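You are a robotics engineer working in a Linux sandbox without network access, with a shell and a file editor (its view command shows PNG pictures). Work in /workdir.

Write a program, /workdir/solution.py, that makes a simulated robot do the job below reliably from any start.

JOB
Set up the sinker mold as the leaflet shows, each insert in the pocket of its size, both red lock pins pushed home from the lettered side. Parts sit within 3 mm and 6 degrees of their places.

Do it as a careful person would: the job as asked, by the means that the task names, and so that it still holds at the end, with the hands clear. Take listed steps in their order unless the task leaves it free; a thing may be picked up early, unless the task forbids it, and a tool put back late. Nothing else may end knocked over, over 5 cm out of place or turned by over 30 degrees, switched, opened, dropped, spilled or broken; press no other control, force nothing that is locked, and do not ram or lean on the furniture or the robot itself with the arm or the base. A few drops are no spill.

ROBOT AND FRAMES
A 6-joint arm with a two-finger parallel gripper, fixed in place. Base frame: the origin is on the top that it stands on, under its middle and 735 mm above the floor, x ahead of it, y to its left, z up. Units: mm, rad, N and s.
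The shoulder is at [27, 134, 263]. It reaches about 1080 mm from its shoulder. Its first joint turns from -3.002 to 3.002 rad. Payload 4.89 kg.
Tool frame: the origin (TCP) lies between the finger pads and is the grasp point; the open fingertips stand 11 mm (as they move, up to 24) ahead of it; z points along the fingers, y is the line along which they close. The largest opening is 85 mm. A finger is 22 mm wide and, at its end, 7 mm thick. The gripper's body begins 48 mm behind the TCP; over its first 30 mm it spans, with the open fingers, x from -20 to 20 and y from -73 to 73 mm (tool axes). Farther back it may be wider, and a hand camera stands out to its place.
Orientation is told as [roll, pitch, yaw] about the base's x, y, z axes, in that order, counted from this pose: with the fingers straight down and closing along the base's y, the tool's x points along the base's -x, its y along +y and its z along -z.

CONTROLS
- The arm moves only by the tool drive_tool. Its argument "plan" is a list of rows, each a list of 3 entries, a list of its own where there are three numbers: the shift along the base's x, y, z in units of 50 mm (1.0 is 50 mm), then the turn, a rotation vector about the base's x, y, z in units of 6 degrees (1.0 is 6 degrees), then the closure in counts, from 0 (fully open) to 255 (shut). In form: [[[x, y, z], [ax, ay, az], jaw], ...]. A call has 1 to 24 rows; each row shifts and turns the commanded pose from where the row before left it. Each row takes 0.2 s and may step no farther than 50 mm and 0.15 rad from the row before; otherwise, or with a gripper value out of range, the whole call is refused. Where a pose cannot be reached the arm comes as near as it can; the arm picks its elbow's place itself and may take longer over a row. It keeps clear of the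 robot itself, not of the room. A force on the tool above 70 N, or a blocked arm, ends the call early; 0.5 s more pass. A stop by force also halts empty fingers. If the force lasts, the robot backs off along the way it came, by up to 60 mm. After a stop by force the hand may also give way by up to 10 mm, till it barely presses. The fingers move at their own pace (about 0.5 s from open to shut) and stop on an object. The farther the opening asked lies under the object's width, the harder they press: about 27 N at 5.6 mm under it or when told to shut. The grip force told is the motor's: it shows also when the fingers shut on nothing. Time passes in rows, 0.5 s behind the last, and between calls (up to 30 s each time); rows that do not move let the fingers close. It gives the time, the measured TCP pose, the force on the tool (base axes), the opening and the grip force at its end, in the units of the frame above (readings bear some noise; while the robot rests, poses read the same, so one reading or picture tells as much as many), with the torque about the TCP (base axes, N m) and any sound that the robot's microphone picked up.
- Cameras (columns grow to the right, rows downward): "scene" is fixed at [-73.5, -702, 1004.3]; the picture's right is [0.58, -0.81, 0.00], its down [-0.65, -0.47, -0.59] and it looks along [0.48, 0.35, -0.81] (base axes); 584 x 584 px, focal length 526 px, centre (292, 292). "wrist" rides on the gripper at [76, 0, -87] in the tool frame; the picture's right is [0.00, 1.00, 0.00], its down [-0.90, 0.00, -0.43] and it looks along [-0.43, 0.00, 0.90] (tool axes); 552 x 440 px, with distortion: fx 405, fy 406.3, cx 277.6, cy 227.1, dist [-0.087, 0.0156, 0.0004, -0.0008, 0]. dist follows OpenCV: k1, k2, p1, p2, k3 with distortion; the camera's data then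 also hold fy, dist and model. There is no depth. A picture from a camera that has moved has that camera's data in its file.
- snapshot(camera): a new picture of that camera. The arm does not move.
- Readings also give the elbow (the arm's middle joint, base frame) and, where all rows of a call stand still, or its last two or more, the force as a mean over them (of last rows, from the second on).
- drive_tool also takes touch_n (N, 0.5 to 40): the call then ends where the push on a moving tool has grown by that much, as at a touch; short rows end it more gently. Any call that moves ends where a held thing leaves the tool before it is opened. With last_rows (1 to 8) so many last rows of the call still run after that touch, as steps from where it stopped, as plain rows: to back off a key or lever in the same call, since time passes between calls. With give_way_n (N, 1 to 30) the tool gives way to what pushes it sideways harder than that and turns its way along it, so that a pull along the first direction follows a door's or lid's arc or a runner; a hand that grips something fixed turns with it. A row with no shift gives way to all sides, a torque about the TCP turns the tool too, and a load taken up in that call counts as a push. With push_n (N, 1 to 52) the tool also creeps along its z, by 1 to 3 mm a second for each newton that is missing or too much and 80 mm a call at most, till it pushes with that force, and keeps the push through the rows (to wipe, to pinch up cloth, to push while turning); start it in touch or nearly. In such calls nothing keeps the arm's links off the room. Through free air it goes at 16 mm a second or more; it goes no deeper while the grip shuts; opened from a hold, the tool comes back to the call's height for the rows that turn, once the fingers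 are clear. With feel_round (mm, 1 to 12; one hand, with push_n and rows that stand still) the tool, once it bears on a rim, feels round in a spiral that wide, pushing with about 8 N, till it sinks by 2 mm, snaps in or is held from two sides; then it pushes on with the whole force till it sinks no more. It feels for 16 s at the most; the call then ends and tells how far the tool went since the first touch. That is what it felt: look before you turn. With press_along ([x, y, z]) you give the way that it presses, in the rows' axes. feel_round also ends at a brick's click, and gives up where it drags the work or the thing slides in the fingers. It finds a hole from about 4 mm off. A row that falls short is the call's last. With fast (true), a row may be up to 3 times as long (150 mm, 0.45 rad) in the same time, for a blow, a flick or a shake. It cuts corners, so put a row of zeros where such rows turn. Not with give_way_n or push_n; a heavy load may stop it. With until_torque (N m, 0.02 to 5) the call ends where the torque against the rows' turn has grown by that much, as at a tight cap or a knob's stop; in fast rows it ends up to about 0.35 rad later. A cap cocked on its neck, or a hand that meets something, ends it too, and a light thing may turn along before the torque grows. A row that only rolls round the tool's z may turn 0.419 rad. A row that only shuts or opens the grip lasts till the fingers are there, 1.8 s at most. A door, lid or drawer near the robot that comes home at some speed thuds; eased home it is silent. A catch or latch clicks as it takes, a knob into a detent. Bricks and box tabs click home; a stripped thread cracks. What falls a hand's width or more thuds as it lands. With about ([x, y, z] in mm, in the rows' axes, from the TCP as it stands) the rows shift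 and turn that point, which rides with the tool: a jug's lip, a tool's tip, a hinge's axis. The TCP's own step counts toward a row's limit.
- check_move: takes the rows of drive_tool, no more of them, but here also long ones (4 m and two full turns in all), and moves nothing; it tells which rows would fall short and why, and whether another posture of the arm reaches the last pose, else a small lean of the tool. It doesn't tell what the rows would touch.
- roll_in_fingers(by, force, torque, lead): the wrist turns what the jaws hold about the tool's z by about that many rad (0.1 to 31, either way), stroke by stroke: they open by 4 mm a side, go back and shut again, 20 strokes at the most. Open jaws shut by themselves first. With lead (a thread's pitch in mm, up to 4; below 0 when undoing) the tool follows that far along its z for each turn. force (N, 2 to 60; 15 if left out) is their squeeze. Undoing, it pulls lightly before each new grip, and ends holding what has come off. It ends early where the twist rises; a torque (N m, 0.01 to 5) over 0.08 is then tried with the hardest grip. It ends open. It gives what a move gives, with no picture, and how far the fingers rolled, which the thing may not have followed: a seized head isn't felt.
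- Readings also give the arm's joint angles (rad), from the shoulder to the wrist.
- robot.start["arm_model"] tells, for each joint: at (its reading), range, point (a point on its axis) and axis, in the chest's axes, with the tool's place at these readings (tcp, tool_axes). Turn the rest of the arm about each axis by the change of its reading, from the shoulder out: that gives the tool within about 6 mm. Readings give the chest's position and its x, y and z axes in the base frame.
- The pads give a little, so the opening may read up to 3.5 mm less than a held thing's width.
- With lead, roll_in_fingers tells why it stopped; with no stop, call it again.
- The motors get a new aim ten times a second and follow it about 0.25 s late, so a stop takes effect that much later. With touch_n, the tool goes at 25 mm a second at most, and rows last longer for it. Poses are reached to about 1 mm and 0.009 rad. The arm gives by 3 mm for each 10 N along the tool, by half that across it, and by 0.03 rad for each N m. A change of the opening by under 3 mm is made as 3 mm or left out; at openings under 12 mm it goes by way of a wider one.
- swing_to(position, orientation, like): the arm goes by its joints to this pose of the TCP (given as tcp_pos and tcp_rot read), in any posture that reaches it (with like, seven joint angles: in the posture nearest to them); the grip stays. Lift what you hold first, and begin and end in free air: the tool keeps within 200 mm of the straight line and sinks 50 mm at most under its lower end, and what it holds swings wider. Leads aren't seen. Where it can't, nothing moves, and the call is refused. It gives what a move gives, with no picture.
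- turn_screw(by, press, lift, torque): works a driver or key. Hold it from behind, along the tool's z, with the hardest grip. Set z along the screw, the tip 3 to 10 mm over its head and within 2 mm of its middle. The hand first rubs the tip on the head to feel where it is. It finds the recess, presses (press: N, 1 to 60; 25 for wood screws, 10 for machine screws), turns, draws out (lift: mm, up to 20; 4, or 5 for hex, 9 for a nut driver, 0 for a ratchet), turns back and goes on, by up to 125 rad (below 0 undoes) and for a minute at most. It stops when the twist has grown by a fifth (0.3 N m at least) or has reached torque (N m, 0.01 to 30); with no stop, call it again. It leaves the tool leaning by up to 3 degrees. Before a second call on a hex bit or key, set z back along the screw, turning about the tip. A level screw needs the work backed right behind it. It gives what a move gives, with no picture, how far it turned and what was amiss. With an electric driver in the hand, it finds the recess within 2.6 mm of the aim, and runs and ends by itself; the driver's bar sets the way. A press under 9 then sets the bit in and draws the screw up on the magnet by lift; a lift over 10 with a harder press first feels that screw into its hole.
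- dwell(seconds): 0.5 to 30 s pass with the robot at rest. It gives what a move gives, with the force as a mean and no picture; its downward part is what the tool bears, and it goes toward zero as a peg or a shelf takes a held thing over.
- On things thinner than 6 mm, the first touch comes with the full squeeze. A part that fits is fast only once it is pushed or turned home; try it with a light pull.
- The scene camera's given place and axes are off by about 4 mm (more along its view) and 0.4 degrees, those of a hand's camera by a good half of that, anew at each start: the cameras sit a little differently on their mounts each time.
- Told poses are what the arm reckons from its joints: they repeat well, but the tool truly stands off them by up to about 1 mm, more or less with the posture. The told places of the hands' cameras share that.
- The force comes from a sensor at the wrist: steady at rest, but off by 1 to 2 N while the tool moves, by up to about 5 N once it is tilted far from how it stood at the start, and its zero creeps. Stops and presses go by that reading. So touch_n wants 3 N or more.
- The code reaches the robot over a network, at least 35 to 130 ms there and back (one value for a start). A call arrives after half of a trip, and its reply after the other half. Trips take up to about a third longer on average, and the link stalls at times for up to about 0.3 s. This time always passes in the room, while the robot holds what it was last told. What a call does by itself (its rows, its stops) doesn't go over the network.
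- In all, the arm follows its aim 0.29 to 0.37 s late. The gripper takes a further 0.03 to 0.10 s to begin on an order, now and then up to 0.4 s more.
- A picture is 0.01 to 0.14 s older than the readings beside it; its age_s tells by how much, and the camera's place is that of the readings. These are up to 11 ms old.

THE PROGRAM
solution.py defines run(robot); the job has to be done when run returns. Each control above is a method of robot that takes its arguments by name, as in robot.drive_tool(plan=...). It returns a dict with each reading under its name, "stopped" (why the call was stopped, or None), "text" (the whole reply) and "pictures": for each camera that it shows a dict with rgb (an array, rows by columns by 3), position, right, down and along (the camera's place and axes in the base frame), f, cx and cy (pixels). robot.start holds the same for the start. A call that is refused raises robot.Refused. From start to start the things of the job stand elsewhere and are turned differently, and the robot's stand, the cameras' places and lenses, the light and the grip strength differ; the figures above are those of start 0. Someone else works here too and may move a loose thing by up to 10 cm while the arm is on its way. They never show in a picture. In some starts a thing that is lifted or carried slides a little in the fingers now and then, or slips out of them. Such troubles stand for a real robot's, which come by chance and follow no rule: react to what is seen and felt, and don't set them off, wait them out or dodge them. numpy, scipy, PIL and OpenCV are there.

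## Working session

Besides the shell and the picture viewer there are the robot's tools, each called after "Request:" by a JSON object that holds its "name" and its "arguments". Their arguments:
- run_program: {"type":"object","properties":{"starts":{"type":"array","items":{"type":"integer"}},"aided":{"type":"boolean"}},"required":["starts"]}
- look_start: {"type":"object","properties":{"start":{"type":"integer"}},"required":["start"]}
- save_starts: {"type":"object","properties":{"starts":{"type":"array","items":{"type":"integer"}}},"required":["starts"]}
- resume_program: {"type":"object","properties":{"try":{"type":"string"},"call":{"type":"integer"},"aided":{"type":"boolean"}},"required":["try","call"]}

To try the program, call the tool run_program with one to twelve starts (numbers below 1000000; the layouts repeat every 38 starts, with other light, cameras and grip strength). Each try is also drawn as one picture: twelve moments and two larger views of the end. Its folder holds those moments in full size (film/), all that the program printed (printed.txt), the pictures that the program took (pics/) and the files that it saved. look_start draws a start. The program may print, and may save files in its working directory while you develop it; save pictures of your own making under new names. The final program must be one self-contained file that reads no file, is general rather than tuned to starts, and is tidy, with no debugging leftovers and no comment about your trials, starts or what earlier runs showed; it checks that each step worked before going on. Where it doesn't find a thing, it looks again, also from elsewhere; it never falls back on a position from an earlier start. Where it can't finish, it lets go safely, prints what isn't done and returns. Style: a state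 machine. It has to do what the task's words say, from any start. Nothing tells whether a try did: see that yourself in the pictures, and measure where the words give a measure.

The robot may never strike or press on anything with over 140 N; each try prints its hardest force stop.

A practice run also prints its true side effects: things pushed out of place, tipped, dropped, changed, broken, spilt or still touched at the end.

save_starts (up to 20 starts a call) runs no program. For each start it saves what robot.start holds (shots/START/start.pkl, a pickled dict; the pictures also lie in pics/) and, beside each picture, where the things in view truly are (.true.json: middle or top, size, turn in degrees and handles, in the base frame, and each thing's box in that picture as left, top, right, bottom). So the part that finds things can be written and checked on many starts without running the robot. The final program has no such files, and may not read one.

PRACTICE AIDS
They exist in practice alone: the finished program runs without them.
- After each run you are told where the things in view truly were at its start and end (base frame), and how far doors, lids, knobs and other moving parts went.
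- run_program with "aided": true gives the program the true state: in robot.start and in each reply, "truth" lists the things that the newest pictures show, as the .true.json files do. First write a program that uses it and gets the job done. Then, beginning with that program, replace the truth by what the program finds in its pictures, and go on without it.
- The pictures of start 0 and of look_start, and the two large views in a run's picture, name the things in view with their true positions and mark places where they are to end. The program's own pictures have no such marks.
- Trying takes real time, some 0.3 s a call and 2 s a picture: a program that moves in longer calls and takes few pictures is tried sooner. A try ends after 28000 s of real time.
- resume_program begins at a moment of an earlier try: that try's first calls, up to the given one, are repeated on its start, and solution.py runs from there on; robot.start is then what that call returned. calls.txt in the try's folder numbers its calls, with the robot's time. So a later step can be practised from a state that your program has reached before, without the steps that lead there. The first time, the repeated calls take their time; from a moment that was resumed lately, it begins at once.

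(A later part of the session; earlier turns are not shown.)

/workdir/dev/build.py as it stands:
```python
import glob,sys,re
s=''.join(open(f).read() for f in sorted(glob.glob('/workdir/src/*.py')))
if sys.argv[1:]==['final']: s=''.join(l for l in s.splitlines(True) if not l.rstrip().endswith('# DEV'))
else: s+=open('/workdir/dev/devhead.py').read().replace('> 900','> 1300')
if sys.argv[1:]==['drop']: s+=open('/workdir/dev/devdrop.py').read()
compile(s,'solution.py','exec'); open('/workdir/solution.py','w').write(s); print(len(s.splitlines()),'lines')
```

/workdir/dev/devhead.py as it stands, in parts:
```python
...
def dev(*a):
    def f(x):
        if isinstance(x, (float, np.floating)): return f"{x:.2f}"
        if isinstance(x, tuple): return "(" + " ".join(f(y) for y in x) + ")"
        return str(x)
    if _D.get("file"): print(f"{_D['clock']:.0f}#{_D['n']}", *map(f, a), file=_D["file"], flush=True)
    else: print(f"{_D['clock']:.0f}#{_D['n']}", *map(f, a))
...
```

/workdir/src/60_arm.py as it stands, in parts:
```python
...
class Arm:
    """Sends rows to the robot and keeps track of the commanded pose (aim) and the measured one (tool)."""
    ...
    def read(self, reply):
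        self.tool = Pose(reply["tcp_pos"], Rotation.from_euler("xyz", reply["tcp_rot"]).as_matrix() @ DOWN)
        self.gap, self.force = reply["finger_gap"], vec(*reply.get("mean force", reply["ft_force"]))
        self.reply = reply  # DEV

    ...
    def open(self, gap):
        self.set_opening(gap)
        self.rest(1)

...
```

```bash
cd /workdir && head -40 runs/037_start1028/log.txt | cut -c1-150; cat dev/devdrop.py
```

```text
0#0 -- check_seat
0#1 mold sprue plate 0.21 298 [0.61 4.11 0.01] -0.70
467#6 mold sprue plate 0.39 682 [0.49 6.4  0.05] 1.90
467#6 -- find_mold
471#8   mold sprue plate [ 445.2 -339.4   65.7] tilt 0 yaw 3.5 0.79 
471#8 -- check_seat
471#9 mold sprue plate 0.83 452 [-0.06 -0.09  0.13] 0.01
471#9 mold mold block 0.60 258 [ 0.6  -0.24  0.14] 0.02
471#9 seated? lock pin 2 0.19 114 [-0.12  0.27 -4.74] 0.08
477#13 mold sprue plate 0.88 684 [-0.73 -0.18  0.26] -0.06
477#13 mold mold block 0.53 503 [-0.05 -0.9   0.26] -0.01
477#13 seated? lock pin 2 0.19 234 [-0.13  0.13 -2.42] 0.70
490#17 push False 20.45 20.09 [ 0.05 -0.46 -0.1 ]
492#19 -- check_seat
492#20 mold sprue plate 0.98 88 [-0.39  0.56  0.08] -0.04
492#20 mold mold block 0.81 168 [-0.34  0.4   0.08] -0.05
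492#20 seated? lock pin 2 0.00 0 [-0.  0. -0.] 0.00
498#24 mold sprue plate 0.85 684 [-0.48  0.29 -0.2 ] 0.06
498#24 mold mold block 0.67 503 [ 0.15 -0.48 -0.23] 0.16
498#24 seated? lock pin 2 0.70 233 [-0.11 -0.1   0.08] 2.66
498#24 -- next_step
498#24 -- choose_part
498#24 target core pin
498#24 -- approach
498#24 grip [ 625.37 -324.99   78.37] [-0. -0. -1.] [-0.86 -0.5   0.  ] 29.80 [-0.   -0.   63.18]
501#26   recognise core pin [ 625.7 -324.6   44.2] tilt 0 yaw 1.4 0.63  (0.63 68)
501#26 -- take
507#29 held 13.60 [-0.26  0.    0.02] [ 0.83 -1.09  0.09] [0. 0. 1.]
507#29 -- align
511#31   load 0.93 0.93 [ 0.84 -0.    0.39] [-0.    0.33 -0.  ] 
511#31 mold sprue plate 0.86 173 [-0.59  1.59  0.12] -0.02
511#31 mold sprue plate 0.87 172 [-0.6   1.54  0.13] -0.05
511#31 -- enter
519#35 push False 4.20 39.50 [-0.09  0.31  0.08]
520#36 sideways [-0.06  0.24 -0.  ] [-0.67 -0.37  4.23]
523#37 wiggled 5.60 [-0.09  0.01 -0.02]
528#39 push False 38.70 39.50 [-0.39  0.41  1.08]
530#40 sideways [-0.32  0.29 -0.  ] [-0.52  0.   38.93]
532#41 wiggled 38.70 [-0.09 -0.09  2.78]
535#43 push False 38.80 39.50 [1.11 0.01 0.68]

# ---- DEV fault injection: lets go of some parts on their way
_init = Job.__init__
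def _init2(s, robot):
    _D["job"] = s; _D["rng"] = np.random.default_rng(int(np.asarray(robot.start["pictures"]["scene"]["rgb"]).sum()))
    _D["pending"] = {LOCK_PIN: _D["rng"].integers(0, 2), CORE_PIN: _D["rng"].integers(0, 4), CUP: 0}
    _init(s, robot)
Job.__init__ = _init2
_drive = _Spy.drive_tool
def _drive2(s, **k):
    job, plan = _D["job"], k["plan"]; kind = job.load and job.load.kind
    if kind in _D["pending"] and len(k) == 1 and len(plan) >= 10 and plan[0][2] == 255 and int(job.step.name[-1] if job.step.name[-1].isdigit() else 1) - 1 == _D["pending"][kind]:
        del _D["pending"][kind]
        n = int(_D["rng"].integers(4, 7)) if _D["rng"].random() < 0.5 else int(_D["rng"].integers(4, len(plan) - 2))
        _drive(s, plan=plan[:n] + [[a, b, 150] for a, b, _ in plan[n:n + 2]])
        r = _drive(s, plan=[[[0, 0, 0], [0, 0, 0], 255]]); dev("INJECTED", kind.name, n, len(plan), r["tcp_pos"])
        return dict(r, stopped="the held thing left the tool")
    return _drive(s, **k)
_Spy.drive_tool = _drive2
```

```bash
cd /workdir && cat > dev/devpart.py <<'EOF'


# ---- DEV fault injection: lock pins are only put in part way
_push = Arm.push_in
def _push2(s, seat, depth, twist):
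    if abs(seat.z[2]) > 0.5 or not s.held: return _push(s, seat, depth, twist)
    less = float(np.random.default_rng().uniform(5, 15.5)); short, felt = _push(s, seat, depth - less, twist); dev("INJECTED less", less)
    return short + less, felt
Arm.push_in = _push2
EOF
python - <<'EOF'
s=open('/workdir/dev/build.py').read()
if 'devpart' not in s:
    s=s.replace("compile(s,","if sys.argv[1:]==['part']: s+=open('/workdir/dev/devpart.py').read()\ncompile(s,")
    open('/workdir/dev/build.py','w').write(s)
EOF
python dev/build.py part; cat dev/sum.sh; cat dev/ins.py | head -40
```

```text
1859 lines
#!/bin/bash
# usage: sum.sh runprefix : the unusual events of each try
for d in runs/$1_*; do echo "== $d $(tail -1 $d/log.txt) setdowns $(grep -c 'set down' $d/log.txt)"; grep -E "missed|DROP|BLOCK|early|press_home|find_mold|search_part|make_room|SOUND|give_up|STOP" $d/log.txt | grep -v "held thing left" | cut -c1-${W:-110} | head -${N:-12}; awk '/ entered /{for(i=1;i<=NF;i++) if ($i ~ /^\[/) {if ($(i-1)+0>=3) print; break}}' $d/log.txt | cut -c1-110 | head; done
"""Montage of the last picture in which the four inserts show in the block. usage: ins.py RUNPREFIX"""
import sys; sys.path.insert(0,'dev')
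from lib import *
from t37 import truth
ims=[]
for run in sorted(glob.glob(f'runs/{sys.argv[1]}_*')):
    s=int(run.split('start')[1]); pl=truth(s)['sprue plate']; B=Pose.level([*pl['centre'][:2],0],pl['yaw'])@Pose((10,-85,0))@BLOCK_ON_BOARD
    best=[(0,None,None)]*2
    for p in sorted(glob.glob(run+'/pics/*wrist.png'))[8:]:
        v=mkview(p,np.zeros(7),40)
        if v.tool.p[2]>200: continue
        b=np.array([v.sample(v.project(B(ring(k.width/2-2,48,x)))[None],v.masks['brass']).mean() for k,x in zip(INSERTS,POCKETS)])
        for i,q in enumerate((b[:3].min(),b[3]*(b[2]+.1))):
            if q>best[i][0]: best[i]=(q,v,p)
    row=[]
    for (q,v,p),x,w in zip(best,(-25,50),(230,160)):
        if v is None: row.append(np.zeros((150,w,3),np.uint8)); continue
        c=v.project(B(vec(x,0,42))[None])[0]; d=v.project(B(vec(x+20,0,42))[None])[0]-v.project(B(vec(x-20,0,42))[None])[0]
        M=cv2.getRotationMatrix2D(tuple(map(float,c)),math.degrees(math.atan2(d[1],d[0])),58/np.linalg.norm(d)); M[:,2]+=vec(w/2,70)-c
        im=cv2.warpAffine(cv2.imread(p),M,(w,150),flags=cv2.INTER_CUBIC); im=(255*(im/255.)**.7).astype(np.uint8)
        cv2.putText(im,f"{s} {os.path.basename(p)[:3]}",(4,14),0,.45,(255,255,255),1); row.append(im)
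    ims.append(cv2.copyMakeBorder(np.hstack(row),0,4,0,8,0))
sheet(ims,3)
```

Request:
{"name": "run_program", "arguments": {"starts": [1026,94,4009,4023]}}

```text
start 1026: the program ran to its end; ended at 494 s after 250 calls; force stops 0; side effects: none; picture: runs/038_start1026/film.png
truly, at the start (base frame, mm): quarter ounce insert middle [78.0, -406.0, 18.0], turned 25.0 degrees; half ounce insert middle [333.0, -416.0, 30.0], turned 63.0 degrees; one ounce insert middle [94.0, -358.0, 18.0], turned 2.0 degrees; two ounce insert middle [231.0, -473.0, 18.0], turned -90.0 degrees; sprue plate middle [385.0, -227.0, 28.0], turned 0.0 degrees; lock pin middle [195.0, -235.0, 27.0], turned 0.0 degrees; lock pin middle [595.0, -235.0, 27.0], turned 0.0 degrees; core pin middle [575.0, -386.0, 45.0], turned 0.0 degrees; core pin middle [629.0, -387.0, 45.0], turned 0.0 degrees; core pin middle [575.0, -326.0, 45.0], turned 0.0 degrees; core pin middle [630.0, -326.0, 45.0], turned 0.0 degrees; pouring cup middle [171.0, -429.0, 27.0], turned 157.0 degrees
truly, at the end (base frame, mm): sprue plate middle [395.0, -347.0, 66.0], turned 0.0 degrees; lock pin middle [301.0, -358.0, 75.0], turned 0.0 degrees; lock pin middle [489.0, -358.0, 75.0], turned 0.0 degrees; core pin middle [375.0, -346.0, 65.0], turned -15.0 degrees; core pin middle [455.0, -346.0, 65.0], turned 164.0 degrees; core pin middle [335.0, -347.0, 65.0], turned -29.0 degrees; core pin middle [415.0, -347.0, 65.0], turned -29.0 degrees; pouring cup middle [395.0, -346.0, 77.0], turned -174.0 degrees; mold leaflet middle [408.0, -45.0, 133.0], turned 3.0 degrees
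The mold is set up.

start 94: the program ran to its end; ended at 763 s after 366 calls; force stops 0; side effects: none; picture: runs/038_start94/film.png
truly, at the start (base frame, mm): quarter ounce insert middle [205.0, -431.0, 30.0], turned 104.0 degrees; half ounce insert middle [183.0, -140.0, 12.0], turned 2.0 degrees; one ounce insert middle [112.0, -477.0, 18.0], turned 178.0 degrees; two ounce insert middle [423.0, -485.0, 16.0], turned 1.0 degrees; sprue plate middle [335.0, -227.0, 28.0], turned 0.0 degrees; lock pin middle [145.0, -235.0, 27.0], turned 0.0 degrees; lock pin middle [545.0, -235.0, 27.0], turned 0.0 degrees; core pin middle [525.0, -386.0, 45.0], turned 0.0 degrees; core pin middle [579.0, -387.0, 45.0], turned 0.0 degrees; core pin middle [525.0, -326.0, 45.0], turned 0.0 degrees; core pin middle [580.0, -326.0, 45.0], turned 0.0 degrees; pouring cup middle [69.0, -287.0, 27.0], turned 15.0 degrees; mold leaflet middle [374.0, -17.0, 133.0], turned 1.0 degrees
truly, at the end (base frame, mm): sprue plate middle [346.0, -346.0, 66.0], turned 0.0 degrees; lock pin middle [251.0, -358.0, 75.0], turned -4.0 degrees; lock pin middle [439.0, -357.0, 75.0], turned -1.0 degrees; core pin middle [325.0, -346.0, 65.0], turned -29.0 degrees; core pin middle [406.0, -345.0, 65.0], turned 165.0 degrees; core pin middle [285.0, -347.0, 65.0], turned -30.0 degrees; core pin middle [365.0, -346.0, 65.0], turned -29.0 degrees; pouring cup middle [346.0, -346.0, 77.0], turned 64.0 degrees; mold leaflet middle [375.0, -17.0, 133.0], turned 0.0 degrees
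The 2 oz insert slipped out of the fingers.
The lock pin has shifted in the fingers.
The mold is set up.

start 4009: the program ran to its end; ended at 530 s after 266 calls; force stops 0; side effects: none; picture: runs/038_start4009/film.png
truly, at the start (base frame, mm): quarter ounce insert middle [610.0, 103.0, 30.0], turned 163.0 degrees; half ounce insert middle [295.0, -11.0, 30.0], turned 156.0 degrees; one ounce insert middle [368.0, -21.0, 30.0], turned -70.0 degrees; two ounce insert middle [535.0, -81.0, 18.0], turned 168.0 degrees; sprue plate middle [433.0, 182.0, 28.0], turned 45.0 degrees; lock pin middle [304.0, 43.0, 27.0], turned 45.0 degrees; lock pin middle [587.0, 326.0, 27.0], turned 45.0 degrees; core pin middle [680.0, 204.0, 45.0], turned 45.0 degrees; core pin middle [719.0, 242.0, 45.0], turned 45.0 degrees; core pin middle [637.0, 247.0, 45.0], turned 45.0 degrees; core pin middle [676.0, 286.0, 45.0], turned 45.0 degrees; pouring cup middle [310.0, -133.0, 11.0], turned 141.0 degrees; mold leaflet middle [309.0, 335.0, 133.0], turned 43.0 degrees
truly, at the end (base frame, mm): sprue plate middle [524.0, 104.0, 66.0], turned 45.0 degrees; lock pin middle [466.0, 30.0, 75.0], turned 45.0 degrees; lock pin middle [599.0, 162.0, 75.0], turned 45.0 degrees; core pin middle [510.0, 90.0, 65.0], turned 30.0 degrees; core pin middle [567.0, 146.0, 65.0], turned -151.0 degrees; core pin middle [482.0, 62.0, 65.0], turned 15.0 degrees; core pin middle [539.0, 118.0, 65.0], turned 30.0 degrees; pouring cup middle [524.0, 104.0, 77.0], turned 92.0 degrees; mold leaflet middle [309.0, 335.0, 133.0], turned 43.0 degrees
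The mold is set up.

start 4023: the program ran to its end; ended at 539 s after 276 calls; force stops 0; side effects: none; picture: runs/038_start4023/film.png
truly, at the start (base frame, mm): quarter ounce insert middle [368.0, -199.0, 30.0], turned -144.0 degrees; half ounce insert middle [336.0, -103.0, 30.0], turned 160.0 degrees; one ounce insert middle [397.0, -149.0, 30.0], turned 16.0 degrees; two ounce insert middle [277.0, -190.0, 18.0], turned 1.0 degrees; sprue plate middle [397.0, 147.0, 28.0], turned 45.0 degrees; lock pin middle [268.0, 7.0, 27.0], turned 45.0 degrees; lock pin middle [551.0, 290.0, 27.0], turned 45.0 degrees; core pin middle [644.0, 169.0, 45.0], turned 45.0 degrees; core pin middle [683.0, 206.0, 45.0], turned 45.0 degrees; core pin middle [602.0, 212.0, 45.0], turned 45.0 degrees; core pin middle [641.0, 251.0, 45.0], turned 45.0 degrees; pouring cup middle [298.0, -45.0, 27.0], turned 25.0 degrees; mold leaflet middle [291.0, 301.0, 133.0], turned 42.0 degrees; orange cloth middle [762.0, 447.0, 22.0], its own corners [[775.0, 354.0, 13.0], [783.0, 434.0, 1.0], [867.0, 459.0, 20.0], [653.0, 467.0, 1.0]], 25% lying open
truly, at the end (base frame, mm): sprue plate middle [489.0, 70.0, 66.0], turned 45.0 degrees; lock pin middle [431.0, -5.0, 75.0], turned 45.0 degrees; lock pin middle [563.0, 128.0, 75.0], turned 45.0 degrees; core pin middle [474.0, 56.0, 65.0], turned 30.0 degrees; core pin middle [531.0, 113.0, 65.0], turned -151.0 degrees; core pin middle [446.0, 27.0, 65.0], turned 15.0 degrees; core pin middle [503.0, 84.0, 65.0], turned 29.0 degrees; pouring cup middle [489.0, 70.0, 77.0], turned 70.0 degrees; mold leaflet middle [290.0, 300.0, 133.0], turned 43.0 degrees
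The 2 oz insert slipped out of the fingers.
The mold is set up.
```

```bash
cd /workdir && for r in runs/038_start*; do echo "== $r"; grep calibrate $r/log.txt | cut -c1-130; awk '/target lock/{f=1} /target core/{f=0} f' $r/log.txt | grep -E "entered|push|INJ|seated" | cut -c1-120; done; bash dev/sum.sh 038
```

```text
== runs/038_start1026
50#27 calibrate [0. 0. 0.] (0.49 1861) [ 390.45 -346.59   12.34] [2.01 1.24 3.01 0.32 0.44 0.21 0.01]
50#27 calibrate [-5.  0.  0.] (0.49 1866) [ 384.01 -346.61   12.38] [ 1.77 -4.41  0.17  0.39  0.54  0.12 -0.01]
50#27 calibrate [ 0. -5.  0.] (0.35 1854) [ 387.9  -354.76   12.36] [-5.57 -1.31  1.99  0.22  0.17  0.51 -0.01]
50#27 calibrate [0. 5. 0.] (0.91 1768) [ 395.05 -346.56   12.31] [2.23 5.47 5.23 0.34 0.34 0.31 0.02]
225#112 push True 18.80 15.74 [ 0.33 -1.29  0.1 ]
225#112 INJECTED less 13.76
225#112 entered lock pin 1 10.70 [ 0.83  0.15 10.89]
227#115 seated? lock pin 1 0.26 111 [ 0.02 -0.02  1.56] 0.32
238#120 seated? lock pin 1 0.26 231 [-0.14  0.32 -0.71] 1.16
251#124 push False 18.40 17.79 [ 0.44 -1.06 -0.19]
253#127 seated? lock pin 1 0.00 0 [-0.  0. -0.] 0.00
258#131 seated? lock pin 1 0.66 233 [ 0.21  0.62 -0.06] 2.84
283#142 push True 18.50 15.27 [ 0.22  0.16 -0.25]
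283#142 INJECTED less 14.23
283#142 entered lock pin 2 11.00 [-0.34  0.48 11.2 ]
285#145 seated? lock pin 2 0.24 123 [ 0.02 -0.03  0.97] 0.16
296#150 seated? lock pin 2 0.25 222 [ 0.03  0.04 -1.04] 2.46
308#154 push False 18.30 17.33 [ 0.27  0.11 -1.07]
311#157 seated? lock pin 2 0.00 0 [-0.  0. -0.] 0.00
316#161 seated? lock pin 2 0.70 233 [ 0.17  0.04 -0.23] 2.84
== runs/038_start4009
30#18 calibrate [0. 0. 0.] (0.92 1894) [524.95 104.14  11.55] [-2.32 -2.22 -1.82 -0.22  0.29 -0.72 -0.09]
234#119 push True 19.52 16.72 [ 0.36 -0.32 -0.05]
234#119 INJECTED less 12.78
234#119 entered lock pin 1 9.98 [ 0.53 -0.34  9.98]
237#122 seated? lock pin 1 0.29 112 [0.02 0.03 2.09] 0.40
248#127 seated? lock pin 1 0.29 233 [-0.23  0.28  0.75] 0.81
261#131 push False 19.30 17.93 [ 0.41 -0.93 -0.03]
264#134 seated? lock pin 1 0.00 0 [-0. -0. -0.] 0.00
269#138 seated? lock pin 1 0.69 231 [ 0.09  0.59 -0.  ] 2.21
294#149 push True 22.34 19.73 [ 0.02 -0.46 -0.17]
294#149 INJECTED less 9.77
294#149 entered lock pin 2 7.16 [ 0.   -0.    7.06]
297#152 seated? lock pin 2 0.38 124 [0.02 0.47 0.68] 0.60
308#157 seated? lock pin 2 0.33 231 [-0.21  0.15  0.22] 1.95
321#161 push False 14.99 13.62 [ 0.66 -0.51 -0.09]
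323#164 seated? lock pin 2 0.00 0 [-0.  0. -0.] 0.00
328#168 seated? lock pin 2 0.70 232 [-0.04  0.28  0.1 ] 2.75
== runs/038_start4023
50#27 calibrate [0. 0. 0.] (0.92 1833) [489.03  69.26  12.38] [-1.56  1.68  1.14  0.1  -0.02  0.25  0.07]
260#130 push True 23.26 20.60 [ 0.11  0.4  -0.2 ]
260#130 INJECTED less 8.90
260#130 entered lock pin 1 6.24 [-0.13  0.39  6.3 ]
262#133 seated? lock pin 1 0.31 122 [ 0.02 -0.03  0.31] 0.55
273#138 seated? lock pin 1 0.31 231 [-0.01  0.12 -0.69] 1.85
285#142 push False 13.93 13.27 [0.87 0.04 0.07]
288#145 seated? lock pin 1 0.00 0 [-0.  0. -0.] 0.00
293#149 seated? lock pin 1 0.70 231 [0.19 0.07 0.13] 2.37
316#160 push False 6.30 18.07 [-0.24  0.67  0.59]
323#164 push True 21.22 18.07 [1.36 1.47 0.69]
323#164 INJECTED less 11.43
323#164 entered lock pin 2 8.28 [ 0.01 -0.34  8.43]
326#167 seated? lock pin 2 0.27 122 [ 0.03 -0.38  0.99] 0.73
336#172 seated? lock pin 2 0.26 230 [ 0.07 -0.48 -0.88] 2.24
349#176 push False 15.13 15.14 [ 1.23 -0.47  0.08]
351#179 seated? lock pin 2 0.00 0 [-0.  0. -0.] 0.00
356#183 seated? lock pin 2 0.73 234 [ 0.32 -0.62 -0.17] 3.05
== runs/038_start94
52#27 calibrate [0. 0. 0.] (0.91 1835) [ 345.31 -346.21   12.19] [0.02 1.75 0.76 0.1  0.29 0.15 0.01]
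427#199 push True 17.50 15.03 [ 0.46 -0.77 -0.43]
427#199 INJECTED less 14.47
427#199 entered lock pin 1 12.00 [ 0.04  0.15 11.98]
430#202 seated? lock pin 1 0.30 112 [ 0.02 -0.08  1.25] 0.42
442#207 seated? lock pin 1 0.22 233 [-0.04  0.13 -4.06] 0.54
455#211 push False 18.30 18.35 [-0.22 -1.33  0.02]
458#214 seated? lock pin 1 0.71 118 [ 0.25  0.26 -0.33] 1.75
479#225 push False 3.90 16.55 [ 0.17 -0.24 -0.29]
486#229 push False 4.50 16.55 [-0.23  0.06 -0.19]
493#233 push False 5.60 16.55 [-0.23 -0.24 -0.09]
500#237 push False 16.00 16.55 [-0.23 -0.14 -0.69]
500#237 INJECTED less 12.95
500#237 entered lock pin 2 13.50 [ 0.09  0.08 13.51]
503#240 seated? lock pin 2 0.26 122 [ 0.01  0.06 -2.84] 0.51
515#245 seated? lock pin 2 0.21 233 [-0.07 -0.01 -2.83] 0.37
527#249 push False 19.70 19.71 [-0.07 -0.6  -0.26]
530#252 seated? lock pin 2 0.00 0 [0. 0. 0.] 0.00
536#256 seated? lock pin 2 0.76 234 [ 0.39 -0.25 -0.22] 2.92
== runs/038_start1026 494#250 end; cpu 60.29 setdowns 0
225#112 entered lock pin 1 10.70 [ 0.83  0.15 10.89]
283#142 entered lock pin 2 11.00 [-0.34  0.48 11.2 ]
== runs/038_start4009 530#266 end; cpu 63.18 setdowns 1
234#119 entered lock pin 1 9.98 [ 0.53 -0.34  9.98]
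294#149 entered lock pin 2 7.16 [ 0.   -0.    7.06]
== runs/038_start4023 539#276 end; cpu 66.75 setdowns 0
166#82 DROPPED
167#83 -- search_part
179#88 -- search_part
260#130 entered lock pin 1 6.24 [-0.13  0.39  6.3 ]
323#164 entered lock pin 2 8.28 [ 0.01 -0.34  8.43]
== runs/038_start94 763#366 end; cpu 91.90 setdowns 4
288#131 DROPPED
289#132 -- search_part
427#199 entered lock pin 1 12.00 [ 0.04  0.15 11.98]
500#237 entered lock pin 2 13.50 [ 0.09  0.08 13.51]
```

```bash
cd /workdir && python dev/build.py final && cp solution.py dev/old/final_d.py && awk 'length>120' solution.py | wc -l && python dev/build.py
```

```text
1781 lines
0
1850 lines
```

Request:
{"name": "run_program", "arguments": {"starts": [1031,1032,1033,1034,1035,1036,1037,1038,1039,1040,1041,1042]}}

```text
start 1031: the program ran to its end; ended at 700 s after 343 calls; force stops 0; side effects: none; picture: runs/039_start1031/film.png
truly, at the start (base frame, mm): quarter ounce insert middle [178.0, -297.0, 18.0], turned 80.0 degrees; half ounce insert middle [510.0, -440.0, 30.0], turned 145.0 degrees; one ounce insert middle [367.0, -138.0, 14.0], turned -179.0 degrees; two ounce insert middle [169.0, -373.0, 16.0], turned 95.0 degrees; sprue plate middle [485.0, -227.0, 28.0], turned 0.0 degrees; lock pin middle [295.0, -235.0, 27.0], turned 0.0 degrees; lock pin middle [695.0, -235.0, 27.0], turned 0.0 degrees; core pin middle [675.0, -386.0, 45.0], turned 0.0 degrees; core pin middle [729.0, -387.0, 45.0], turned 0.0 degrees; core pin middle [675.0, -326.0, 45.0], turned 0.0 degrees; core pin middle [730.0, -326.0, 45.0], turned 0.0 degrees; pouring cup middle [310.0, -153.0, 15.0], turned 136.0 degrees; mold block middle [495.0, -347.0, 50.0], turned 0.0 degrees; mold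 parts board middle [495.0, -312.0, 21.0], turned 0.0 degrees; mold leaflet middle [504.0, -20.0, 133.0], turned 1.0 degrees
truly, at the end (base frame, mm): sprue plate middle [496.0, -347.0, 66.0], turned 0.0 degrees; lock pin middle [402.0, -358.0, 75.0], turned 0.0 degrees; lock pin middle [590.0, -358.0, 75.0], turned 0.0 degrees; core pin middle [476.0, -346.0, 65.0], turned -15.0 degrees; core pin middle [557.0, -347.0, 65.0], turned 165.0 degrees; core pin middle [437.0, -347.0, 65.0], turned 76.0 degrees; core pin middle [517.0, -347.0, 65.0], turned -16.0 degrees; pouring cup middle [497.0, -347.0, 77.0], turned 136.0 degrees; mold leaflet middle [504.0, -20.0, 133.0], turned 1.0 degrees
The 1 oz insert slipped out of the fingers.
The mold is set up.

start 1032: the program ran to its end; ended at 728 s after 356 calls; force stops 0; side effects: none; picture: runs/039_start1032/film.png
truly, at the start (base frame, mm): quarter ounce insert middle [243.0, -469.0, 18.0], turned -136.0 degrees; half ounce insert middle [125.0, -367.0, 12.0], turned -94.0 degrees; one ounce insert middle [304.0, -483.0, 14.0], turned 180.0 degrees; two ounce insert middle [439.0, -430.0, 30.0], turned 36.0 degrees; sprue plate middle [435.0, -227.0, 28.0], turned 0.0 degrees; lock pin middle [245.0, -235.0, 27.0], turned 0.0 degrees; lock pin middle [645.0, -235.0, 27.0], turned 0.0 degrees; core pin middle [625.0, -386.0, 45.0], turned 0.0 degrees; core pin middle [679.0, -387.0, 45.0], turned 0.0 degrees; core pin middle [625.0, -326.0, 45.0], turned 0.0 degrees; core pin middle [680.0, -326.0, 45.0], turned 0.0 degrees; pouring cup middle [255.0, -331.0, 27.0], turned 128.0 degrees; mold leaflet middle [430.0, -34.0, 133.0], turned 5.0 degrees; mold parts board middle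 [445.0, -312.0, 21.0], turned 0.0 degrees; mold block middle [445.0, -347.0, 50.0], turned 0.0 degrees
truly, at the end (base frame, mm): sprue plate middle [444.0, -347.0, 66.0], turned 0.0 degrees; lock pin middle [350.0, -359.0, 75.0], turned 0.0 degrees; lock pin middle [538.0, -359.0, 75.0], turned -1.0 degrees; core pin middle [423.0, -348.0, 65.0], turned -15.0 degrees; core pin middle [503.0, -348.0, 65.0], turned 164.0 degrees; core pin middle [383.0, -347.0, 65.0], turned 75.0 degrees; core pin middle [463.0, -347.0, 65.0], turned -16.0 degrees; pouring cup middle [443.0, -348.0, 77.0], turned 150.0 degrees; mold leaflet middle [430.0, -36.0, 133.0], turned 5.0 degrees
The 1/2 oz insert slipped out of the fingers.
The mold is set up.

start 1033: the program ran to its end; ended at 536 s after 288 calls; force stops 0; side effects: none; picture: runs/039_start1033/film.png
truly, at the start (base frame, mm): quarter ounce insert middle [455.0, -428.0, 10.0], turned 178.0 degrees; half ounce insert middle [282.0, -354.0, 30.0], turned -151.0 degrees; one ounce insert middle [185.0, -373.0, 18.0], turned 69.0 degrees; two ounce insert middle [187.0, -310.0, 18.0], turned -27.0 degrees; sprue plate middle [485.0, -177.0, 28.0], turned 0.0 degrees; lock pin middle [295.0, -185.0, 27.0], turned 0.0 degrees; lock pin middle [695.0, -185.0, 27.0], turned 0.0 degrees; core pin middle [675.0, -336.0, 45.0], turned 0.0 degrees; core pin middle [729.0, -337.0, 45.0], turned 0.0 degrees; core pin middle [675.0, -276.0, 45.0], turned 0.0 degrees; core pin middle [730.0, -276.0, 45.0], turned 0.0 degrees; pouring cup middle [234.0, -241.0, 27.0], turned 163.0 degrees; mold leaflet middle [490.0, 3.0, 133.0], turned 3.0 degrees; mold block middle [495.0, -297.0, 50.0],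 turned 0.0 degrees; mold parts board middle [495.0, -262.0, 21.0], turned 0.0 degrees
truly, at the end (base frame, mm): two ounce insert middle [556.0, -298.0, 42.0], turned -164.0 degrees; sprue plate middle [496.0, -297.0, 66.0], turned 0.0 degrees; lock pin middle [402.0, -309.0, 75.0], turned 1.0 degrees; lock pin middle [590.0, -309.0, 75.0], turned 0.0 degrees; core pin middle [476.0, -297.0, 65.0], turned -15.0 degrees; core pin middle [556.0, -298.0, 65.0], turned 159.0 degrees; core pin middle [437.0, -298.0, 65.0], turned 77.0 degrees; core pin middle [516.0, -298.0, 65.0], turned -15.0 degrees; pouring cup middle [496.0, -298.0, 77.0], turned -138.0 degrees; mold leaflet middle [489.0, 3.0, 133.0], turned 3.0 degrees
The mold is set up.

start 1034: the program ran to its end; ended at 441 s after 236 calls; force stops 0; side effects: none; picture: runs/039_start1034/film.png
truly, at the start (base frame, mm): quarter ounce insert middle [427.0, -160.0, 18.0], turned -51.0 degrees; half ounce insert middle [373.0, -440.0, 30.0], turned -76.0 degrees; one ounce insert middle [230.0, -426.0, 30.0], turned 151.0 degrees; two ounce insert middle [576.0, -417.0, 30.0], turned 8.0 degrees; sprue plate middle [435.0, -227.0, 28.0], turned 0.0 degrees; lock pin middle [245.0, -235.0, 27.0], turned 0.0 degrees; lock pin middle [645.0, -235.0, 27.0], turned 0.0 degrees; core pin middle [625.0, -386.0, 45.0], turned 0.0 degrees; core pin middle [679.0, -387.0, 45.0], turned 0.0 degrees; core pin middle [625.0, -326.0, 45.0], turned 0.0 degrees; core pin middle [680.0, -326.0, 45.0], turned 0.0 degrees; pouring cup middle [134.0, -296.0, 15.0], turned -49.0 degrees; mold leaflet middle [441.0, -21.0, 133.0], turned 1.0 degrees; mold parts board middle [445.0, -312.0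, 21.0], turned 0.0 degrees; mold block middle [445.0, -347.0, 50.0], turned 0.0 degrees
truly, at the end (base frame, mm): sprue plate middle [446.0, -348.0, 66.0], turned 0.0 degrees; lock pin middle [352.0, -359.0, 75.0], turned 1.0 degrees; lock pin middle [539.0, -359.0, 75.0], turned 0.0 degrees; core pin middle [425.0, -348.0, 65.0], turned -15.0 degrees; core pin middle [506.0, -348.0, 65.0], turned 165.0 degrees; core pin middle [385.0, -348.0, 65.0], turned 75.0 degrees; core pin middle [466.0, -348.0, 65.0], turned -16.0 degrees; pouring cup middle [446.0, -348.0, 77.0], turned -2.0 degrees; mold leaflet middle [440.0, -20.0, 133.0], turned 2.0 degrees
The mold is set up.

start 1035: the program ran to its end; ended at 457 s after 231 calls; force stops 0; side effects: none; picture: runs/039_start1035/film.png
truly, at the start (base frame, mm): quarter ounce insert middle [166.0, -438.0, 30.0], turned -104.0 degrees; half ounce insert middle [105.0, -346.0, 18.0], turned -112.0 degrees; one ounce insert middle [408.0, -420.0, 30.0], turned -10.0 degrees; two ounce insert middle [553.0, -415.0, 30.0], turned 20.0 degrees; sprue plate middle [435.0, -227.0, 28.0], turned 0.0 degrees; lock pin middle [245.0, -235.0, 27.0], turned 0.0 degrees; lock pin middle [645.0, -235.0, 27.0], turned 0.0 degrees; core pin middle [625.0, -386.0, 45.0], turned 0.0 degrees; core pin middle [679.0, -387.0, 45.0], turned 0.0 degrees; core pin middle [625.0, -326.0, 45.0], turned 0.0 degrees; core pin middle [680.0, -326.0, 45.0], turned 0.0 degrees; pouring cup middle [243.0, -388.0, 27.0], turned -100.0 degrees; mold block middle [445.0, -347.0, 50.0], turned 0.0 degrees; mold parts board middle [445.0, -312.0, 21.0], turned 0.0 degrees; mold leaflet middle [469.0, -22.0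, 133.0], turned -2.0 degrees; orange cloth middle [905.0, -273.0, 22.0], its own corners [[848.0, -348.0, 13.0], [911.0, -297.0, 1.0], [988.0, -338.0, 20.0], [842.0, -182.0, 1.0]], 25% lying open
truly, at the end (base frame, mm): sprue plate middle [445.0, -347.0, 66.0], turned 0.0 degrees; lock pin middle [351.0, -358.0, 75.0], turned 0.0 degrees; lock pin middle [538.0, -358.0, 75.0], turned -1.0 degrees; core pin middle [425.0, -347.0, 65.0], turned -14.0 degrees; core pin middle [505.0, -346.0, 65.0], turned 165.0 degrees; core pin middle [385.0, -347.0, 65.0], turned 75.0 degrees; core pin middle [465.0, -347.0, 65.0], turned -15.0 degrees; pouring cup middle [444.0, -346.0, 77.0], turned -70.0 degrees; mold leaflet middle [466.0, -20.0, 133.0], turned -2.0 degrees
The sprue plate slipped out of the fingers.
The mold is set up.

start 1036: the program ran to its end; ended at 562 s after 292 calls; force stops 0; side effects: none; picture: runs/039_start1036/film.png
truly, at the start (base frame, mm): quarter ounce insert middle [537.0, -474.0, 18.0], turned 94.0 degrees; half ounce insert middle [381.0, -472.0, 18.0], turned 126.0 degrees; one ounce insert middle [441.0, -178.0, 30.0], turned -3.0 degrees; two ounce insert middle [457.0, -487.0, 16.0], turned 2.0 degrees; sprue plate middle [485.0, -227.0, 28.0], turned 0.0 degrees; lock pin middle [295.0, -235.0, 27.0], turned 0.0 degrees; lock pin middle [695.0, -235.0, 27.0], turned 0.0 degrees; core pin middle [675.0, -386.0, 45.0], turned 0.0 degrees; core pin middle [729.0, -387.0, 45.0], turned 0.0 degrees; core pin middle [675.0, -326.0, 45.0], turned 0.0 degrees; core pin middle [730.0, -326.0, 45.0], turned 0.0 degrees; pouring cup middle [295.0, -405.0, 27.0], turned -23.0 degrees; mold leaflet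 middle [480.0, -37.0, 133.0], turned 1.0 degrees; mold block middle [495.0, -347.0, 50.0], turned 0.0 degrees; mold parts board middle [495.0, -312.0, 21.0], turned 0.0 degrees
truly, at the end (base frame, mm): sprue plate middle [494.0, -347.0, 66.0], turned 0.0 degrees; lock pin middle [400.0, -358.0, 75.0], turned 0.0 degrees; lock pin middle [588.0, -358.0, 75.0], turned 0.0 degrees; core pin middle [474.0, -347.0, 65.0], turned -15.0 degrees; core pin middle [554.0, -346.0, 65.0], turned 165.0 degrees; core pin middle [434.0, -347.0, 65.0], turned -30.0 degrees; core pin middle [514.0, -347.0, 65.0], turned -33.0 degrees; pouring cup middle [494.0, -346.0, 77.0], turned 6.0 degrees; mold leaflet middle [481.0, -38.0, 133.0], turned 1.0 degrees
The 1/4 oz insert slipped out of the fingers.
The mold is set up.

start 1037: the program ran to its end; ended at 542 s after 276 calls; force stops 0; side effects: none; picture: runs/039_start1037/film.png
truly, at the start (base frame, mm): quarter ounce insert middle [186.0, -310.0, 30.0], turned 133.0 degrees; half ounce insert middle [293.0, -440.0, 30.0], turned -76.0 degrees; one ounce insert middle [177.0, -426.0, 30.0], turned 167.0 degrees; two ounce insert middle [113.0, -376.0, 18.0], turned -126.0 degrees; sprue plate middle [435.0, -227.0, 28.0], turned 0.0 degrees; lock pin middle [245.0, -235.0, 27.0], turned 0.0 degrees; lock pin middle [645.0, -235.0, 27.0], turned 0.0 degrees; core pin middle [625.0, -386.0, 45.0], turned 0.0 degrees; core pin middle [679.0, -387.0, 45.0], turned 0.0 degrees; core pin middle [625.0, -326.0, 45.0], turned 0.0 degrees; core pin middle [680.0, -326.0, 45.0], turned 0.0 degrees; pouring cup middle [279.0, -151.0, 15.0], turned -12.0 degrees; mold leaflet middle [445.0,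 -27.0, 133.0], turned 0.0 degrees
truly, at the end (base frame, mm): sprue plate middle [444.0, -346.0, 66.0], turned 0.0 degrees; lock pin middle [350.0, -359.0, 75.0], turned -1.0 degrees; lock pin middle [538.0, -358.0, 75.0], turned -1.0 degrees; core pin middle [424.0, -346.0, 65.0], turned -47.0 degrees; core pin middle [504.0, -346.0, 65.0], turned 163.0 degrees; core pin middle [384.0, -347.0, 65.0], turned 166.0 degrees; core pin middle [464.0, -346.0, 65.0], turned -15.0 degrees; pouring cup middle [445.0, -346.0, 77.0], turned -11.0 degrees; mold leaflet middle [446.0, -28.0, 133.0], turned -1.0 degrees
The core pin slipped out of the fingers.
The mold is set up.

start 1038: the program ran to its end; ended at 487 s after 253 calls; force stops 0; side effects: none; picture: runs/039_start1038/film.png
truly, at the start (base frame, mm): quarter ounce insert middle [420.0, -181.0, 30.0], turned 96.0 degrees; half ounce insert middle [126.0, -370.0, 18.0], turned 12.0 degrees; one ounce insert middle [278.0, -388.0, 30.0], turned 135.0 degrees; two ounce insert middle [470.0, -414.0, 30.0], turned 34.0 degrees; sprue plate middle [435.0, -227.0, 28.0], turned 0.0 degrees; lock pin middle [245.0, -235.0, 27.0], turned 0.0 degrees; lock pin middle [645.0, -235.0, 27.0], turned 0.0 degrees; core pin middle [625.0, -386.0, 45.0], turned 0.0 degrees; core pin middle [679.0, -387.0, 45.0], turned 0.0 degrees; core pin middle [625.0, -326.0, 45.0], turned 0.0 degrees; core pin middle [680.0, -326.0, 45.0], turned 0.0 degrees; pouring cup middle [149.0, -484.0, 11.0], turned 158.0 degrees; mold leaflet middle [429.0, -36.0, 133.0], turned -4.0 degrees
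truly, at the end (base frame, mm): one ounce insert middle [465.0, -347.0, 42.0], turned 151.0 degrees; two ounce insert middle [506.0, -347.0, 42.0], turned -86.0 degrees; sprue plate middle [446.0, -347.0, 66.0], turned 0.0 degrees; lock pin middle [352.0, -358.0, 75.0], turned 0.0 degrees; lock pin middle [540.0, -358.0, 75.0], turned 0.0 degrees; core pin middle [426.0, -347.0, 65.0], turned -15.0 degrees; core pin middle [507.0, -347.0, 65.0], turned 164.0 degrees; core pin middle [386.0, -347.0, 65.0], turned 75.0 degrees; core pin middle [466.0, -347.0, 65.0], turned -15.0 degrees; pouring cup middle [446.0, -347.0, 77.0], turned 155.0 degrees; mold leaflet middle [430.0, -37.0, 133.0], turned -4.0 degrees
The mold is set up.

start 1039: the program ran to its end; ended at 542 s after 275 calls; force stops 0; side effects: none; picture: runs/039_start1039/film.png
truly, at the start (base frame, mm): quarter ounce insert middle [351.0, -427.0, 30.0], turned 172.0 degrees; half ounce insert middle [185.0, -418.0, 30.0], turned -67.0 degrees; one ounce insert middle [260.0, -491.0, 14.0], turned 178.0 degrees; two ounce insert middle [497.0, -425.0, 30.0], turned -120.0 degrees; sprue plate middle [435.0, -227.0, 28.0], turned 0.0 degrees; lock pin middle [245.0, -235.0, 27.0], turned 0.0 degrees; lock pin middle [645.0, -235.0, 27.0], turned 0.0 degrees; core pin middle [625.0, -386.0, 45.0], turned 0.0 degrees; core pin middle [679.0, -387.0, 45.0], turned 0.0 degrees; core pin middle [625.0, -326.0, 45.0], turned 0.0 degrees; core pin middle [680.0, -326.0, 45.0], turned 0.0 degrees; pouring cup middle [281.0, -154.0, 15.0], turned -49.0 degrees; mold leaflet middle [445.0, -27.0, 133.0], turned 0.0 degrees; mold block middle [445.0, -347.0, 50.0], turned 0.0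 degrees; mold parts board middle [445.0, -312.0, 21.0], turned 0.0 degrees
truly, at the end (base frame, mm): sprue plate middle [444.0, -346.0, 66.0], turned 0.0 degrees; lock pin middle [350.0, -358.0, 75.0], turned 0.0 degrees; lock pin middle [538.0, -358.0, 75.0], turned -1.0 degrees; core pin middle [423.0, -346.0, 65.0], turned -26.0 degrees; core pin middle [503.0, -346.0, 65.0], turned 164.0 degrees; core pin middle [383.0, -346.0, 65.0], turned 75.0 degrees; core pin middle [463.0, -346.0, 65.0], turned -15.0 degrees; pouring cup middle [443.0, -346.0, 77.0], turned -49.0 degrees; mold leaflet middle [446.0, -27.0, 133.0], turned 0.0 degrees
The mold is set up.

start 1040: the program ran to its end; ended at 541 s after 279 calls; force stops 0; side effects: none; picture: runs/039_start1040/film.png
truly, at the start (base frame, mm): quarter ounce insert middle [330.0, -417.0, 30.0], turned 45.0 degrees; half ounce insert middle [178.0, -340.0, 30.0], turned 38.0 degrees; one ounce insert middle [387.0, -448.0, 30.0], turned 134.0 degrees; two ounce insert middle [589.0, -356.0, 30.0], turned -90.0 degrees; sprue plate middle [435.0, -227.0, 28.0], turned 0.0 degrees; lock pin middle [245.0, -235.0, 27.0], turned 0.0 degrees; lock pin middle [645.0, -235.0, 27.0], turned 0.0 degrees; core pin middle [625.0, -386.0, 45.0], turned 0.0 degrees; core pin middle [679.0, -387.0, 45.0], turned 0.0 degrees; core pin middle [625.0, -326.0, 45.0], turned 0.0 degrees; core pin middle [680.0, -326.0, 45.0], turned 0.0 degrees; pouring cup middle [248.0, -159.0, 15.0], turned 141.0 degrees; mold leaflet middle [419.0, -23.0, 133.0], turned 1.0 degrees
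truly, at the end (base frame, mm): two ounce insert middle [506.0, -348.0, 42.0], turned 90.0 degrees; sprue plate middle [446.0, -347.0, 66.0], turned 0.0 degrees; lock pin middle [352.0, -358.0, 75.0], turned 1.0 degrees; lock pin middle [540.0, -359.0, 75.0], turned 0.0 degrees; core pin middle [426.0, -347.0, 65.0], turned -15.0 degrees; core pin middle [507.0, -347.0, 65.0], turned 165.0 degrees; core pin middle [386.0, -347.0, 65.0], turned 75.0 degrees; core pin middle [466.0, -347.0, 65.0], turned -15.0 degrees; pouring cup middle [446.0, -347.0, 77.0], turned -177.0 degrees; mold leaflet middle [423.0, -20.0, 133.0], turned 1.0 degrees
The mold is set up.

start 1041: the program ran to its end; ended at 444 s after 222 calls; force stops 0; side effects: none; picture: runs/039_start1041/film.png
truly, at the start (base frame, mm): quarter ounce insert middle [591.0, -375.0, 30.0], turned -151.0 degrees; half ounce insert middle [313.0, -362.0, 30.0], turned 36.0 degrees; one ounce insert middle [473.0, -435.0, 18.0], turned 145.0 degrees; two ounce insert middle [403.0, -428.0, 18.0], turned -89.0 degrees; sprue plate middle [485.0, -177.0, 28.0], turned 0.0 degrees; lock pin middle [295.0, -185.0, 27.0], turned 0.0 degrees; lock pin middle [695.0, -185.0, 27.0], turned 0.0 degrees; core pin middle [675.0, -336.0, 45.0], turned 0.0 degrees; core pin middle [729.0, -337.0, 45.0], turned 0.0 degrees; core pin middle [675.0, -276.0, 45.0], turned 0.0 degrees; core pin middle [730.0, -276.0, 45.0], turned 0.0 degrees; pouring cup middle [256.0, -420.0, 15.0], turned -4.0 degrees; mold block middle [495.0, -297.0, 50.0], turned 0.0 degrees; mold parts board middle [495.0, -262.0, 21.0], turned 0.0 degrees; mold leaflet middle [474.0, 28.0, 133.0], turned -1.0 degrees
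truly, at the end (base frame, mm): two ounce insert middle [554.0, -298.0, 42.0], turned 105.0 degrees; sprue plate middle [494.0, -297.0, 66.0], turned 0.0 degrees; lock pin middle [400.0, -309.0, 75.0], turned -1.0 degrees; lock pin middle [588.0, -308.0, 75.0], turned -1.0 degrees; core pin middle [474.0, -297.0, 65.0], turned -15.0 degrees; core pin middle [555.0, -297.0, 65.0], turned 165.0 degrees; core pin middle [434.0, -297.0, 65.0], turned 77.0 degrees; core pin middle [514.0, -297.0, 65.0], turned -15.0 degrees; pouring cup middle [494.0, -297.0, 77.0], turned 39.0 degrees; mold leaflet middle [474.0, 28.0, 133.0], turned -1.0 degrees
The sprue plate slipped out of the fingers.
The mold is set up.

start 1042: the program ran to its end; ended at 638 s after 344 calls; force stops 0; side effects: none; picture: runs/039_start1042/film.png
truly, at the start (base frame, mm): quarter ounce insert middle [367.0, -418.0, 30.0], turned -95.0 degrees; half ounce insert middle [254.0, -489.0, 18.0], turned -1.0 degrees; one ounce insert middle [428.0, -490.0, 18.0], turned 31.0 degrees; two ounce insert middle [597.0, -250.0, 30.0], turned 164.0 degrees; sprue plate middle [435.0, -227.0, 28.0], turned 0.0 degrees; lock pin middle [245.0, -235.0, 27.0], turned 0.0 degrees; lock pin middle [645.0, -235.0, 27.0], turned 0.0 degrees; core pin middle [625.0, -386.0, 45.0], turned 0.0 degrees; core pin middle [679.0, -387.0, 45.0], turned 0.0 degrees; core pin middle [625.0, -326.0, 45.0], turned 0.0 degrees; core pin middle [680.0, -326.0, 45.0], turned 0.0 degrees; pouring cup middle [300.0, -256.0, 27.0], turned 90.0 degrees; mold block middle [445.0, -347.0, 50.0], turned 0.0 degrees; mold parts board middle [445.0, -312.0, 21.0], turned 0.0 degrees; mold leaflet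 middle [420.0, -38.0, 133.0], turned 3.0 degrees
truly, at the end (base frame, mm): one ounce insert middle [465.0, -348.0, 42.0], turned 31.0 degrees; two ounce insert middle [505.0, -348.0, 42.0], turned -31.0 degrees; sprue plate middle [446.0, -348.0, 66.0], turned 0.0 degrees; lock pin middle [352.0, -359.0, 75.0], turned 0.0 degrees; lock pin middle [540.0, -360.0, 75.0], turned 0.0 degrees; core pin middle [426.0, -347.0, 65.0], turned -15.0 degrees; core pin middle [506.0, -348.0, 65.0], turned 165.0 degrees; core pin middle [386.0, -347.0, 65.0], turned 75.0 degrees; core pin middle [466.0, -348.0, 65.0], turned -16.0 degrees; pouring cup middle [446.0, -348.0, 77.0], turned 106.0 degrees; mold leaflet middle [422.0, -38.0, 133.0], turned 3.0 degrees
The mold is set up.
```

```bash
cd /workdir && bash dev/sum.sh 039 && python dev/ins.py 039
```

```text
== runs/039_start1031 699#343 end; cpu 101.35 setdowns 5
164#75 DROPPED
165#76 -- search_part
186#85 -- search_part
== runs/039_start1032 728#356 end; cpu 78.45 setdowns 4
122#52 missed 0.00 [-0.24 -0.47  0.17]
244#105 DROPPED
245#106 -- search_part
438#208 entered sprue plate 27.30 [-0.24 -0.43 27.4 ]
== runs/039_start1033 536#288 end; cpu 57.41 setdowns 1
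480#260 entered pouring cup 9.40 [ 0.48 -0.25  9.85]
== runs/039_start1034 441#236 end; cpu 49.37 setdowns 0
== runs/039_start1035 457#231 end; cpu 49.84 setdowns 0
187#95 DROPPED
189#96 -- search_part
== runs/039_start1036 562#292 end; cpu 63.20 setdowns 1
76#33 DROPPED
77#34 -- search_part
351#182 entered lock pin 2 8.00 [ 0.25 -0.19  8.08]
== runs/039_start1037 542#276 end; cpu 58.27 setdowns 1
291#154 SOUND ['heard: thud']
291#154 DROPPED
292#155 -- search_part
== runs/039_start1038 487#253 end; cpu 53.79 setdowns 1
== runs/039_start1039 542#275 end; cpu 58.11 setdowns 1
94#44 -- search_part
271#134 entered sprue plate 27.60 [-0.21 -0.29 27.13]
== runs/039_start1040 541#279 end; cpu 58.27 setdowns 0
194#94 entered 2 oz insert 18.20 [ 0.09 -0.15 18.09]
329#172 entered lock pin 2 23.09 [ 0.4   1.79 23.32]
== runs/039_start1041 444#222 end; cpu 56.99 setdowns 0
170#84 DROPPED
172#85 -- search_part
== runs/039_start1042 638#344 end; cpu 62.93 setdowns 0
197#99 entered 2 oz insert 8.70 [-0.29  0.19  8.57]
230#119 entered 2 oz insert 8.90 [0.32 0.68 8.58]
264#139 entered 2 oz insert 8.20 [-1.1   0.05  8.55]
290#155 entered 2 oz insert 17.10 [ 0.05 -0.5  16.98]
322#175 entered 2 oz insert 8.50 [ 0.29 -0.22  8.43]
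```

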